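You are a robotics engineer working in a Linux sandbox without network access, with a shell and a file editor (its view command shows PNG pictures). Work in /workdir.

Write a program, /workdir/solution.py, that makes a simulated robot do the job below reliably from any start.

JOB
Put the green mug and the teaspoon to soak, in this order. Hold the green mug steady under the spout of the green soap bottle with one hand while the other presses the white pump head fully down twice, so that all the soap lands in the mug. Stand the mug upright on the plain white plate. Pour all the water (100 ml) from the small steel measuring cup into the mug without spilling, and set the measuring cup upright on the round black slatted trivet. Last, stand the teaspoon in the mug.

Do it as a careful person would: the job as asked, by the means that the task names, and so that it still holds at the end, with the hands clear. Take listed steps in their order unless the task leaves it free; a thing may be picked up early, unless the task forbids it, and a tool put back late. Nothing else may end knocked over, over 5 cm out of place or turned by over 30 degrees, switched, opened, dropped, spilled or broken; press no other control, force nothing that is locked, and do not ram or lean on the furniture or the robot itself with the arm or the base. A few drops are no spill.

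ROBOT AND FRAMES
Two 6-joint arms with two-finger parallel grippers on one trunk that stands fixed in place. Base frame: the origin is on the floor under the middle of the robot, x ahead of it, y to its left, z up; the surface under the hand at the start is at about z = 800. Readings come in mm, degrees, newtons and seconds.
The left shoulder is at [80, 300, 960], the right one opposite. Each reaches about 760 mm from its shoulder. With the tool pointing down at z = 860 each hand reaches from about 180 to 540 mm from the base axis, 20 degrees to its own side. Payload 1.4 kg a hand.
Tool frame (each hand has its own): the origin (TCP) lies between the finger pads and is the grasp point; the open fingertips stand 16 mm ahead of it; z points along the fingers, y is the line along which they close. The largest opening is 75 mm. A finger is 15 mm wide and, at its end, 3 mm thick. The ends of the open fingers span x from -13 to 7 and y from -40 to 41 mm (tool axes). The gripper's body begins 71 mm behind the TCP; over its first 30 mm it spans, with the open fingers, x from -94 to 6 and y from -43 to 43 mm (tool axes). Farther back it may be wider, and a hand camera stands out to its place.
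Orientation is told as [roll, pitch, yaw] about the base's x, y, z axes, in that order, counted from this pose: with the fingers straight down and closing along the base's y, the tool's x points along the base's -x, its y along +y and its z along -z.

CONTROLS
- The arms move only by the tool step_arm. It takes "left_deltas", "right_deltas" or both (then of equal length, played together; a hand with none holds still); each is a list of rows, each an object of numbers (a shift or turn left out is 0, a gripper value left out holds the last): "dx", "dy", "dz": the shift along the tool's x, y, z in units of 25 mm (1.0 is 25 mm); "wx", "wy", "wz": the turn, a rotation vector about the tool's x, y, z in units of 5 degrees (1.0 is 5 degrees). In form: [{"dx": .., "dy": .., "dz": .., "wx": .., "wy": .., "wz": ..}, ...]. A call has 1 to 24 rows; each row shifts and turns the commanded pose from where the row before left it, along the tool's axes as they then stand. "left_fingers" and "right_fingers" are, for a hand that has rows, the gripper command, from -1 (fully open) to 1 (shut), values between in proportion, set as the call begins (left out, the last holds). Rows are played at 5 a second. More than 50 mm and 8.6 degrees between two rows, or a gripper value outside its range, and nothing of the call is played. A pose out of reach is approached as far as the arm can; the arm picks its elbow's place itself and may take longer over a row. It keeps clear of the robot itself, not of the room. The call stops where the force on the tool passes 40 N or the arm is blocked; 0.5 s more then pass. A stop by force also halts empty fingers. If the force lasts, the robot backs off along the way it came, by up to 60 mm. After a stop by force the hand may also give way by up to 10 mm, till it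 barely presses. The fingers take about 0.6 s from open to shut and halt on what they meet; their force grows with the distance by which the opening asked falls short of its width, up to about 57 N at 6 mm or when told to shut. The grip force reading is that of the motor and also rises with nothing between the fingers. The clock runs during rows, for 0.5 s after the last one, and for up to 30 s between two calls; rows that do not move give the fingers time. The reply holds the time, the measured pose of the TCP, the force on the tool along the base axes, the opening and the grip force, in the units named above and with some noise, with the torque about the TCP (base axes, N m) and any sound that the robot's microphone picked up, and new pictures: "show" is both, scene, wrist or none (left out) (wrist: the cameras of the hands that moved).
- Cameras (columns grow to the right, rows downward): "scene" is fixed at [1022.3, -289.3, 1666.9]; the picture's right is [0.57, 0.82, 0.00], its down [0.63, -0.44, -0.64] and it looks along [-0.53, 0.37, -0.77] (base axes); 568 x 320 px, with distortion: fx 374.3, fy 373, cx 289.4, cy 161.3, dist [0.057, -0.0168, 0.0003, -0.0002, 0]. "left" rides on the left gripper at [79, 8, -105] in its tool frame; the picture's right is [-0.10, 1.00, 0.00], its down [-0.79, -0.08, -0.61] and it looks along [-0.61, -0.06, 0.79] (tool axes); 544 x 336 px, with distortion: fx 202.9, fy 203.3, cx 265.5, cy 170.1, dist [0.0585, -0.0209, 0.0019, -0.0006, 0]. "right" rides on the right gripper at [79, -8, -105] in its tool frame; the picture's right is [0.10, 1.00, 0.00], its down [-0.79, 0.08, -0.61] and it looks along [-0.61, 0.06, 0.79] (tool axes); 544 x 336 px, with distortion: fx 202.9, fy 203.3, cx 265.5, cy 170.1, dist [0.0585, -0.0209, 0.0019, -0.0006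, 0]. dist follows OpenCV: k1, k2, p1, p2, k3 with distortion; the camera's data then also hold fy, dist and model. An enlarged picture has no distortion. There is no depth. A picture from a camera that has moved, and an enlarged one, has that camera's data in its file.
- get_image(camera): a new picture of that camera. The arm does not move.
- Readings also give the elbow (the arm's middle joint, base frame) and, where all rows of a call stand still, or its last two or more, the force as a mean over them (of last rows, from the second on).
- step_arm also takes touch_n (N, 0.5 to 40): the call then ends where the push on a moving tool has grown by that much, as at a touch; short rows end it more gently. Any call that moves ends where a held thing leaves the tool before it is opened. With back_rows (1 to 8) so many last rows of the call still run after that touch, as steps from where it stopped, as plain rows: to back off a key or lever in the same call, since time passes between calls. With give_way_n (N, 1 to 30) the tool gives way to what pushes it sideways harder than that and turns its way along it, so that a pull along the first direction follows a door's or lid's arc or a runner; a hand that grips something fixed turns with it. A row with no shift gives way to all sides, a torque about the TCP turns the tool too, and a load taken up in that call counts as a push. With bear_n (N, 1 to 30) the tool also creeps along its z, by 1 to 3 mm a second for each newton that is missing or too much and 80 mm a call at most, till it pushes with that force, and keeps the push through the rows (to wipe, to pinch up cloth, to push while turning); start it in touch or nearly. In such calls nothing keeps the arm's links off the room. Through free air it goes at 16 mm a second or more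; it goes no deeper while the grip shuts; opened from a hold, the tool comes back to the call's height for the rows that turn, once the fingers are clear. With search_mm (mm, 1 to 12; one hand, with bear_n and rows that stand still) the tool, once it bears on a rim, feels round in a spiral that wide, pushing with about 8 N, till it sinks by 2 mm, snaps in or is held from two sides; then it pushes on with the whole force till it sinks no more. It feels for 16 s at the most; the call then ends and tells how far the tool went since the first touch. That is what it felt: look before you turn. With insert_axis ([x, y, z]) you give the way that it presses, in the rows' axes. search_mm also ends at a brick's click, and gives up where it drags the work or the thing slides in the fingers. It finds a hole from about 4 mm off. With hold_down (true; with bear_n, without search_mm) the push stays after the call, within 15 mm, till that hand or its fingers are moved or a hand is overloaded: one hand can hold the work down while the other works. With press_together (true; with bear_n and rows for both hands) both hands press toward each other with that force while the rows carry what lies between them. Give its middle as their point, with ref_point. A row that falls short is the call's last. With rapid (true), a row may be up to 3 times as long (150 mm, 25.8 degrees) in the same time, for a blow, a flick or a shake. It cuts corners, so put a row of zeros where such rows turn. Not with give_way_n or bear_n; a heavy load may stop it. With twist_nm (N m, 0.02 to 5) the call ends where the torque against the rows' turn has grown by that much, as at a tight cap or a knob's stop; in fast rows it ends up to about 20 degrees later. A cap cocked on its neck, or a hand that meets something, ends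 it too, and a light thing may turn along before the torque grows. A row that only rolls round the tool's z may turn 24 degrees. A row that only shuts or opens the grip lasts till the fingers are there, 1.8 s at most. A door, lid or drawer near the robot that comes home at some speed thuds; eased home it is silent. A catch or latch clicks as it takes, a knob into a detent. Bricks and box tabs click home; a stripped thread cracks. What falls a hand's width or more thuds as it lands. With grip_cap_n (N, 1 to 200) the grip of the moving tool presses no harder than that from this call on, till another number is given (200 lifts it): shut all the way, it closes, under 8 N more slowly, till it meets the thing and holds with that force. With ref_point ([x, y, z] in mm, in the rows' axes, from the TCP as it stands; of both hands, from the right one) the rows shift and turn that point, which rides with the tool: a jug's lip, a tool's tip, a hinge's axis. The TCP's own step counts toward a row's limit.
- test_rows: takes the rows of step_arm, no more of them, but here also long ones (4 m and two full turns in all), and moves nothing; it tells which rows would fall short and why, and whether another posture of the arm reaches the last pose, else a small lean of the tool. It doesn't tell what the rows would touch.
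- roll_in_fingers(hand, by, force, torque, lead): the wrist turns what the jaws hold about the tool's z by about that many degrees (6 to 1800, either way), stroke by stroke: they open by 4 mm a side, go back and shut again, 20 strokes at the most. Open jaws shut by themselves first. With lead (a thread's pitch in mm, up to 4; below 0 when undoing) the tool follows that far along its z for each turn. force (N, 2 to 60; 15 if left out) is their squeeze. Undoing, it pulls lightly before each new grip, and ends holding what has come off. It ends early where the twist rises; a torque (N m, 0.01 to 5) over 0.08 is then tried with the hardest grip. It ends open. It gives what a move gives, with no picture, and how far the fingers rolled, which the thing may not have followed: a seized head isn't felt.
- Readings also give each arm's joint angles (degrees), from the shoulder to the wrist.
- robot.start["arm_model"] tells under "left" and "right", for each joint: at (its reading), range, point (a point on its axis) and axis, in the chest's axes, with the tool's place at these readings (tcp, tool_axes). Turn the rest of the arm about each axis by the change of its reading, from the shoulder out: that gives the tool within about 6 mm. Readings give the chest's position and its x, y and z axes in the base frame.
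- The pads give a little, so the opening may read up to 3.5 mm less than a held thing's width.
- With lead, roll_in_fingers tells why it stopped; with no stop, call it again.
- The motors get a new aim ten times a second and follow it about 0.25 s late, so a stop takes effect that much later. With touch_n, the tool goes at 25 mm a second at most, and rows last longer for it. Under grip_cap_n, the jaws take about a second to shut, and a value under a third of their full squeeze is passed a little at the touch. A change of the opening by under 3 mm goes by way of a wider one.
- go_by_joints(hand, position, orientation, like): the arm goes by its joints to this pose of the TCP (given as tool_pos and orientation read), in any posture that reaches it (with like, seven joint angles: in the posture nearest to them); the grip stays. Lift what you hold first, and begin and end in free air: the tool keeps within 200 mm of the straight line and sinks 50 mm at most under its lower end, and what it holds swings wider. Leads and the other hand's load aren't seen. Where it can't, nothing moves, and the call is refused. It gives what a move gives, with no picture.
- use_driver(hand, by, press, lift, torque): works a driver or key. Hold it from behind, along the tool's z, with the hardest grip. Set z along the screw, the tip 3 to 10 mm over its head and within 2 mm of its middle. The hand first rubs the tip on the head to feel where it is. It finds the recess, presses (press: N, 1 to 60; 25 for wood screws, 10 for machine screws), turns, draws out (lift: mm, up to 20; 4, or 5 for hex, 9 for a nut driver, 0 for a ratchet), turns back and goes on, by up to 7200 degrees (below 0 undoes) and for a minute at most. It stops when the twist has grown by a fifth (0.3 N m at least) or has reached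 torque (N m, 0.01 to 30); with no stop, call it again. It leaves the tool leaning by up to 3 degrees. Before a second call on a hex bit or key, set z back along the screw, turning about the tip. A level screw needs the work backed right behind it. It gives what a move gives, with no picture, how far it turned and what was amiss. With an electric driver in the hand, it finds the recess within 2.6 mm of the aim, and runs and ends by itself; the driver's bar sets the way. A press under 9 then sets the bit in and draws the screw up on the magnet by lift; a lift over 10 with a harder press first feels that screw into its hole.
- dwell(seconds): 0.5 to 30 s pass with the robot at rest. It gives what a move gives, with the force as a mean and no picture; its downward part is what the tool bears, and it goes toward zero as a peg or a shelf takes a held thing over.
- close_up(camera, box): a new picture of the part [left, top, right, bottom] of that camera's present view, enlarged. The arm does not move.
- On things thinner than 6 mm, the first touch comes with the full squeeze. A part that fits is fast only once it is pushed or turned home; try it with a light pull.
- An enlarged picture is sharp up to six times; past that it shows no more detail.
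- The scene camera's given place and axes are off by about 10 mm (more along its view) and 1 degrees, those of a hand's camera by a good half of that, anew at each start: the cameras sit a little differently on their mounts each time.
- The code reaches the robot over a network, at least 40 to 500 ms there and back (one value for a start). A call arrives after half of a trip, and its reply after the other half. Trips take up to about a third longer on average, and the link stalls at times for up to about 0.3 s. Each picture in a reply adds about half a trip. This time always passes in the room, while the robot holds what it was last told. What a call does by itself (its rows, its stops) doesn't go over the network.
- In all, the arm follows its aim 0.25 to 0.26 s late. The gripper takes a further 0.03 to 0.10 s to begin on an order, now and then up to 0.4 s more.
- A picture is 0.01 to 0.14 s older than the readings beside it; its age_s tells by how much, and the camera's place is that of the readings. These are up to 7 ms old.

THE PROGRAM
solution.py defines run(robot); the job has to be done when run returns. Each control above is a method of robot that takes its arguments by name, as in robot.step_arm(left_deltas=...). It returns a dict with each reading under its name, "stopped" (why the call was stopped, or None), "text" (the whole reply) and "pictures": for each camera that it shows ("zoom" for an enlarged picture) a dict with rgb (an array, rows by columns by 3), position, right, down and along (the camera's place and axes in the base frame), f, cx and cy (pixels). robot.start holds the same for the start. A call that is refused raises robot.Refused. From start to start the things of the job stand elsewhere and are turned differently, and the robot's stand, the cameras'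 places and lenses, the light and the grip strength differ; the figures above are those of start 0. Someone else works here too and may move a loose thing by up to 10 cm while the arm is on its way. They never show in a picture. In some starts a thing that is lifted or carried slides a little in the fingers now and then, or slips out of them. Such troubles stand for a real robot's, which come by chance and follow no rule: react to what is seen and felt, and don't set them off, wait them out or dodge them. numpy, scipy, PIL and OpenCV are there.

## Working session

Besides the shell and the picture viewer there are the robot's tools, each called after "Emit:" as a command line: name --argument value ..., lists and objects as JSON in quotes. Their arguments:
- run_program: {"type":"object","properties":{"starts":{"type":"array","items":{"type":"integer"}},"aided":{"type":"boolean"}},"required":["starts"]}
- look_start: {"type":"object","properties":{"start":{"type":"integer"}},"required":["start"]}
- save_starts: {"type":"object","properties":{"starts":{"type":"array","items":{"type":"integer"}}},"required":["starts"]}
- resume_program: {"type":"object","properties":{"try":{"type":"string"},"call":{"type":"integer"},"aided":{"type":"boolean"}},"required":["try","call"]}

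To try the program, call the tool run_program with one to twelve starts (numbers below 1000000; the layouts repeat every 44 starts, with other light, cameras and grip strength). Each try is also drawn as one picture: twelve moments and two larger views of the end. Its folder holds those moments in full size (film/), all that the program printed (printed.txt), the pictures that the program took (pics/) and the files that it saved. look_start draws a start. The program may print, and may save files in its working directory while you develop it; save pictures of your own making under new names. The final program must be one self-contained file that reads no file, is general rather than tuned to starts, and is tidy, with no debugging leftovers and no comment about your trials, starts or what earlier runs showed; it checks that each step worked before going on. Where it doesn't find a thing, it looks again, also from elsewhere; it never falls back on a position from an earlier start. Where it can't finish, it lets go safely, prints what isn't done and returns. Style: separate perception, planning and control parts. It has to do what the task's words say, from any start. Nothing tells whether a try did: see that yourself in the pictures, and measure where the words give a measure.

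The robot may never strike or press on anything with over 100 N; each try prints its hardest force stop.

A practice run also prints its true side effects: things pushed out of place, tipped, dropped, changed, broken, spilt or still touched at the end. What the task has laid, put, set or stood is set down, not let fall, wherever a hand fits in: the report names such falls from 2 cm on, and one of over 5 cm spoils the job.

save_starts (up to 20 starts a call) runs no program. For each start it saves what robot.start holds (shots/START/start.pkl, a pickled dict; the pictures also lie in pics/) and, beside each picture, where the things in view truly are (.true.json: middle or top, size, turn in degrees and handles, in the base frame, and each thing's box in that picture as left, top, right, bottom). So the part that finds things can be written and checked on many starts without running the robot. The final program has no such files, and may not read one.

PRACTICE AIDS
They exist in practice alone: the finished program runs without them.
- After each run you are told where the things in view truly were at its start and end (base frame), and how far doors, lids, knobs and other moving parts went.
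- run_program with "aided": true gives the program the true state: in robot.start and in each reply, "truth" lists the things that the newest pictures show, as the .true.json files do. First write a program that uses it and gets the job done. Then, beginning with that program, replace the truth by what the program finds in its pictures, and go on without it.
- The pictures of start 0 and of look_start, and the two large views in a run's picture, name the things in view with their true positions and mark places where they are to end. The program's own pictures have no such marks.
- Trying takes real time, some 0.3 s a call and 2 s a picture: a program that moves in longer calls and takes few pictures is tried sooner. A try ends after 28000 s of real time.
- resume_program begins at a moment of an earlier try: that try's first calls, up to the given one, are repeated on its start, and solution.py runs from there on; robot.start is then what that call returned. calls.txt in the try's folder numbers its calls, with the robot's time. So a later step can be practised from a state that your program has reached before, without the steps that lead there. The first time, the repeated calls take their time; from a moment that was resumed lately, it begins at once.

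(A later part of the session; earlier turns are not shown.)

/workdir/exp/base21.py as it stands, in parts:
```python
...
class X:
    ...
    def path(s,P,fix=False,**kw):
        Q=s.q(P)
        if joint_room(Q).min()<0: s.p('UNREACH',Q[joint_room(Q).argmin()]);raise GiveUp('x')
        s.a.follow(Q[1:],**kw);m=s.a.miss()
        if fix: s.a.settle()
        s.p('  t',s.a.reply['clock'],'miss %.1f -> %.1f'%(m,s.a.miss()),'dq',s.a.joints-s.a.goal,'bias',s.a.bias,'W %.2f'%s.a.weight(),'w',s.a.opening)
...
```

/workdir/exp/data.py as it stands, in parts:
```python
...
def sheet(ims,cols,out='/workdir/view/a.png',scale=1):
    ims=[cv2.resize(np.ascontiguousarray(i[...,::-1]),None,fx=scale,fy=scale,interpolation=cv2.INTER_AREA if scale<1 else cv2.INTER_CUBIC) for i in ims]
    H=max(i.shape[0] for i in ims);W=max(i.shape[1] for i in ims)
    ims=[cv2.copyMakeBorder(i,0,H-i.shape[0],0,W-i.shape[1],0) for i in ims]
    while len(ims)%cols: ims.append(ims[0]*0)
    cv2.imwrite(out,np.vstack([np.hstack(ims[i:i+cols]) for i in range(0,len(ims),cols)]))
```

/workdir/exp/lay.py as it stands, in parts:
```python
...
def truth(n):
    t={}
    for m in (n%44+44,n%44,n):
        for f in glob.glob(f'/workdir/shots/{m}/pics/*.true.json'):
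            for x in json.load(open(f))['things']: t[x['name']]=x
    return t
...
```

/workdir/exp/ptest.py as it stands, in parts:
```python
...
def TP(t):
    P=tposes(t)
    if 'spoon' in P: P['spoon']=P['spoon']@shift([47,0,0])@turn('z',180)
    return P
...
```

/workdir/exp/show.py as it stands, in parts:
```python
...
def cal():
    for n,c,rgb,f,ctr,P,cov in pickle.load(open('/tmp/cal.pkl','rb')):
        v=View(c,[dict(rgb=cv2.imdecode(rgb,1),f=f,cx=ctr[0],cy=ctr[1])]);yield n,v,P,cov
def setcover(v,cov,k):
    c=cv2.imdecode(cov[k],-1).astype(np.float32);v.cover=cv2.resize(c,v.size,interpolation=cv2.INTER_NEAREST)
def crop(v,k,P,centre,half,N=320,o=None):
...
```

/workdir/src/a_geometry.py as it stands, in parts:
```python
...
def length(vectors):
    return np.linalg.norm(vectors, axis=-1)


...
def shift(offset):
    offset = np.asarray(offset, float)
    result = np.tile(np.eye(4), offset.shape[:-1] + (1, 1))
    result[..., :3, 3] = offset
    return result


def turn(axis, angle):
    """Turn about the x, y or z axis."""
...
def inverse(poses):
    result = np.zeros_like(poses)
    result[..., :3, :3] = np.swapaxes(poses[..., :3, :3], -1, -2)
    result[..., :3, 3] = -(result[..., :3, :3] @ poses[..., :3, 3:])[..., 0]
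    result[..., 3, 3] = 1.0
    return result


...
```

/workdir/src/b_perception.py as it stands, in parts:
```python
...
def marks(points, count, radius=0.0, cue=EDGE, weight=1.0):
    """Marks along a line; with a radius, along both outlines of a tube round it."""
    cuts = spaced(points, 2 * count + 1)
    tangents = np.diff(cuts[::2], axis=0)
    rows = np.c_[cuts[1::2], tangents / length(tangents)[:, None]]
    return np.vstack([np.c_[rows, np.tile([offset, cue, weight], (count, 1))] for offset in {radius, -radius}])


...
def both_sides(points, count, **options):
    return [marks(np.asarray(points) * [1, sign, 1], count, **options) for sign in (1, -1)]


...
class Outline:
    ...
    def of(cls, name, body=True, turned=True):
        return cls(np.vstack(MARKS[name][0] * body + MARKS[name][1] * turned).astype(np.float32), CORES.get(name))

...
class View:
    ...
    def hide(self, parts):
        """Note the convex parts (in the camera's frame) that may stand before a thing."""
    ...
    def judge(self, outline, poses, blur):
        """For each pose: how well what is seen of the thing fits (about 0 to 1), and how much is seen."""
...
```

View /workdir/view/a.png

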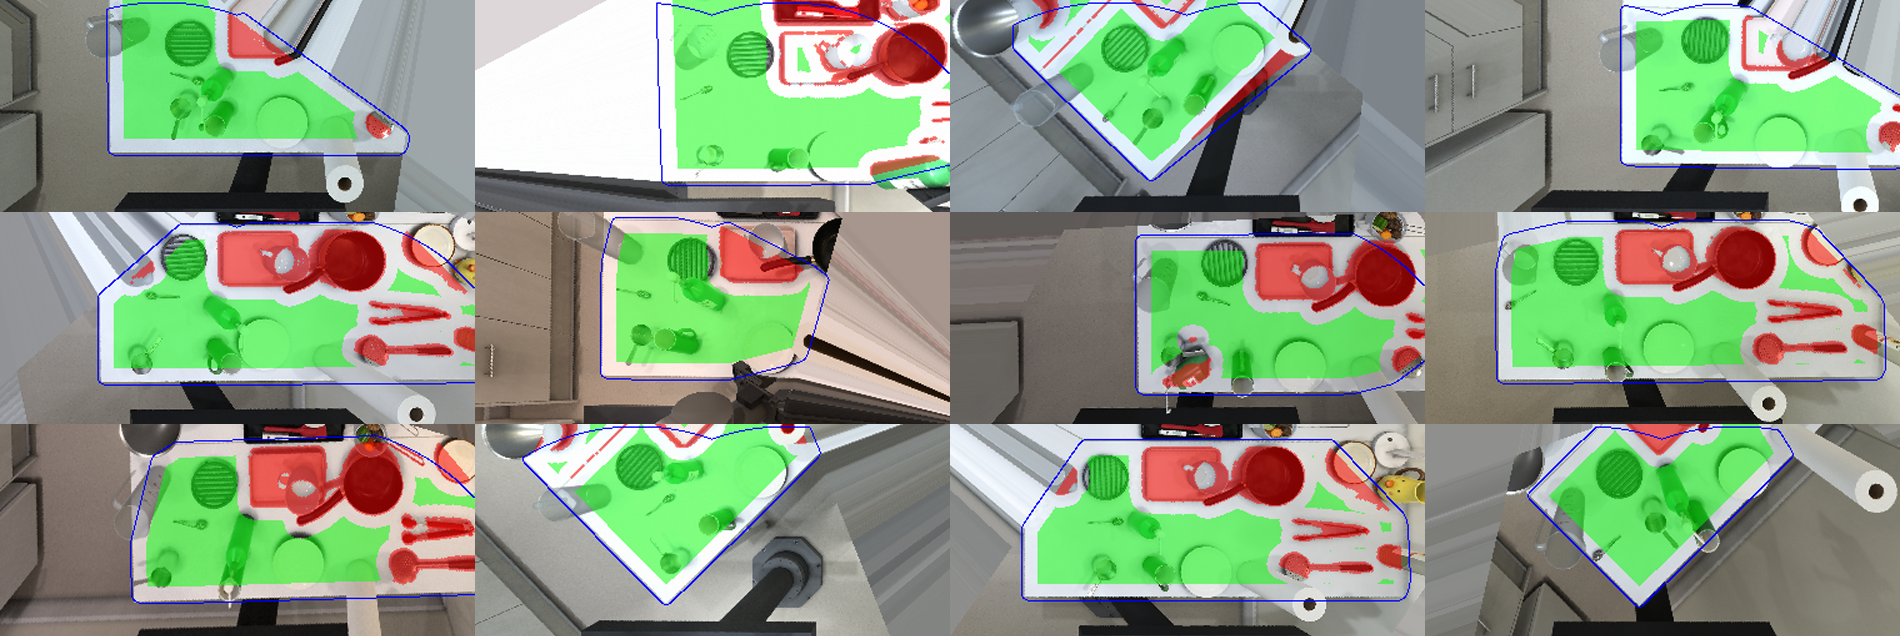

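```bash
cd /workdir
cd exp && cat > /tmp/t.py <<'E'
import sys;sys.path[:0]=['/workdir/exp']
from show import *
from scipy.optimize import minimize
V=[];N=[]
for n,v,P,cov in cal():
    if n in(1,16): continue
    if v.camera=='scene' and n in (0,2,5,26,28,42):
        T=TP(truth(n));v.hide([]);V.append((v,P['mug']@inverse(T['mug'])))
    setcover(v,cov,'bottle')
    if v.judge(Outline.of('bottle'),P['bottle'][None],1.5)[1][0]>.9:
        s,im=crop(v,'bottle',P['bottle'],[60,0,160],35,N=240,o=Outline(np.vstack([marks([(71,0,152),(71,0,166)],3,3),marks([(50,0,167.8),(74,0,167.8)],3,3),marks(np.array([(68,0,152),(74,0,152)]),1)]).astype(np.float32)))
        side=abs(inverse(P['bottle'])[1,3])/length(inverse(P['bottle'])[:3,3]);N.append((s/side**2,im))
sheet([x[1] for x in sorted(N,key=lambda x:x[0])[:16]],8)
# beam: front top edge, right end edge
def sc(p,blur):
    x0,x1,y,z=p;o=Outline(np.vstack([marks([(x1,-y,z),(x1,y,z)],30),marks([(x0,-y,z),(x0,y,z)],30),*both_sides([(x0,y,z),(x1,y,z)],15)]).astype(np.float32))
    return -np.mean([v.judge(o,e[None],blur)[0][0] for v,e in V])
rng=np.random.default_rng(0);C=rng.uniform([-120,80,340,820],[0,170,420,920],(700,4));s=np.array([sc(c,5) for c in C])
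for c in C[np.argsort(s)[:3]]: r=minimize(sc,c,args=(5,),method='Nelder-Mead');print(r.x,r.fun)
v,e=V[0];c=inverse(e)
for px in((462,218),(400,20)):
    d=c[:3,:3]@np.r_[(np.array(px)+[0,0]-v.centre)/v.f,1];print([(c[:3,3]+d*(z-c[2,3])/d[2]).round() for z in(870,)],(c[:3,3]+d*(0-c[1,3])/d[1]).round())
E
python3 /tmp/t.py
```

```text
[-45.8 171.8 429.8 865.6] -0.6938099048529164
[-75.6 160.6 433.4 855.6] -0.802173233596279
[-78.9 159.2 433.2 854.2] -0.8035306528128006
[array([ -9.,  -6., 870.])] [-32.   0. 852.]
[array([-568.,  142.,  870.])] [ -50.    0. 1131.]
```

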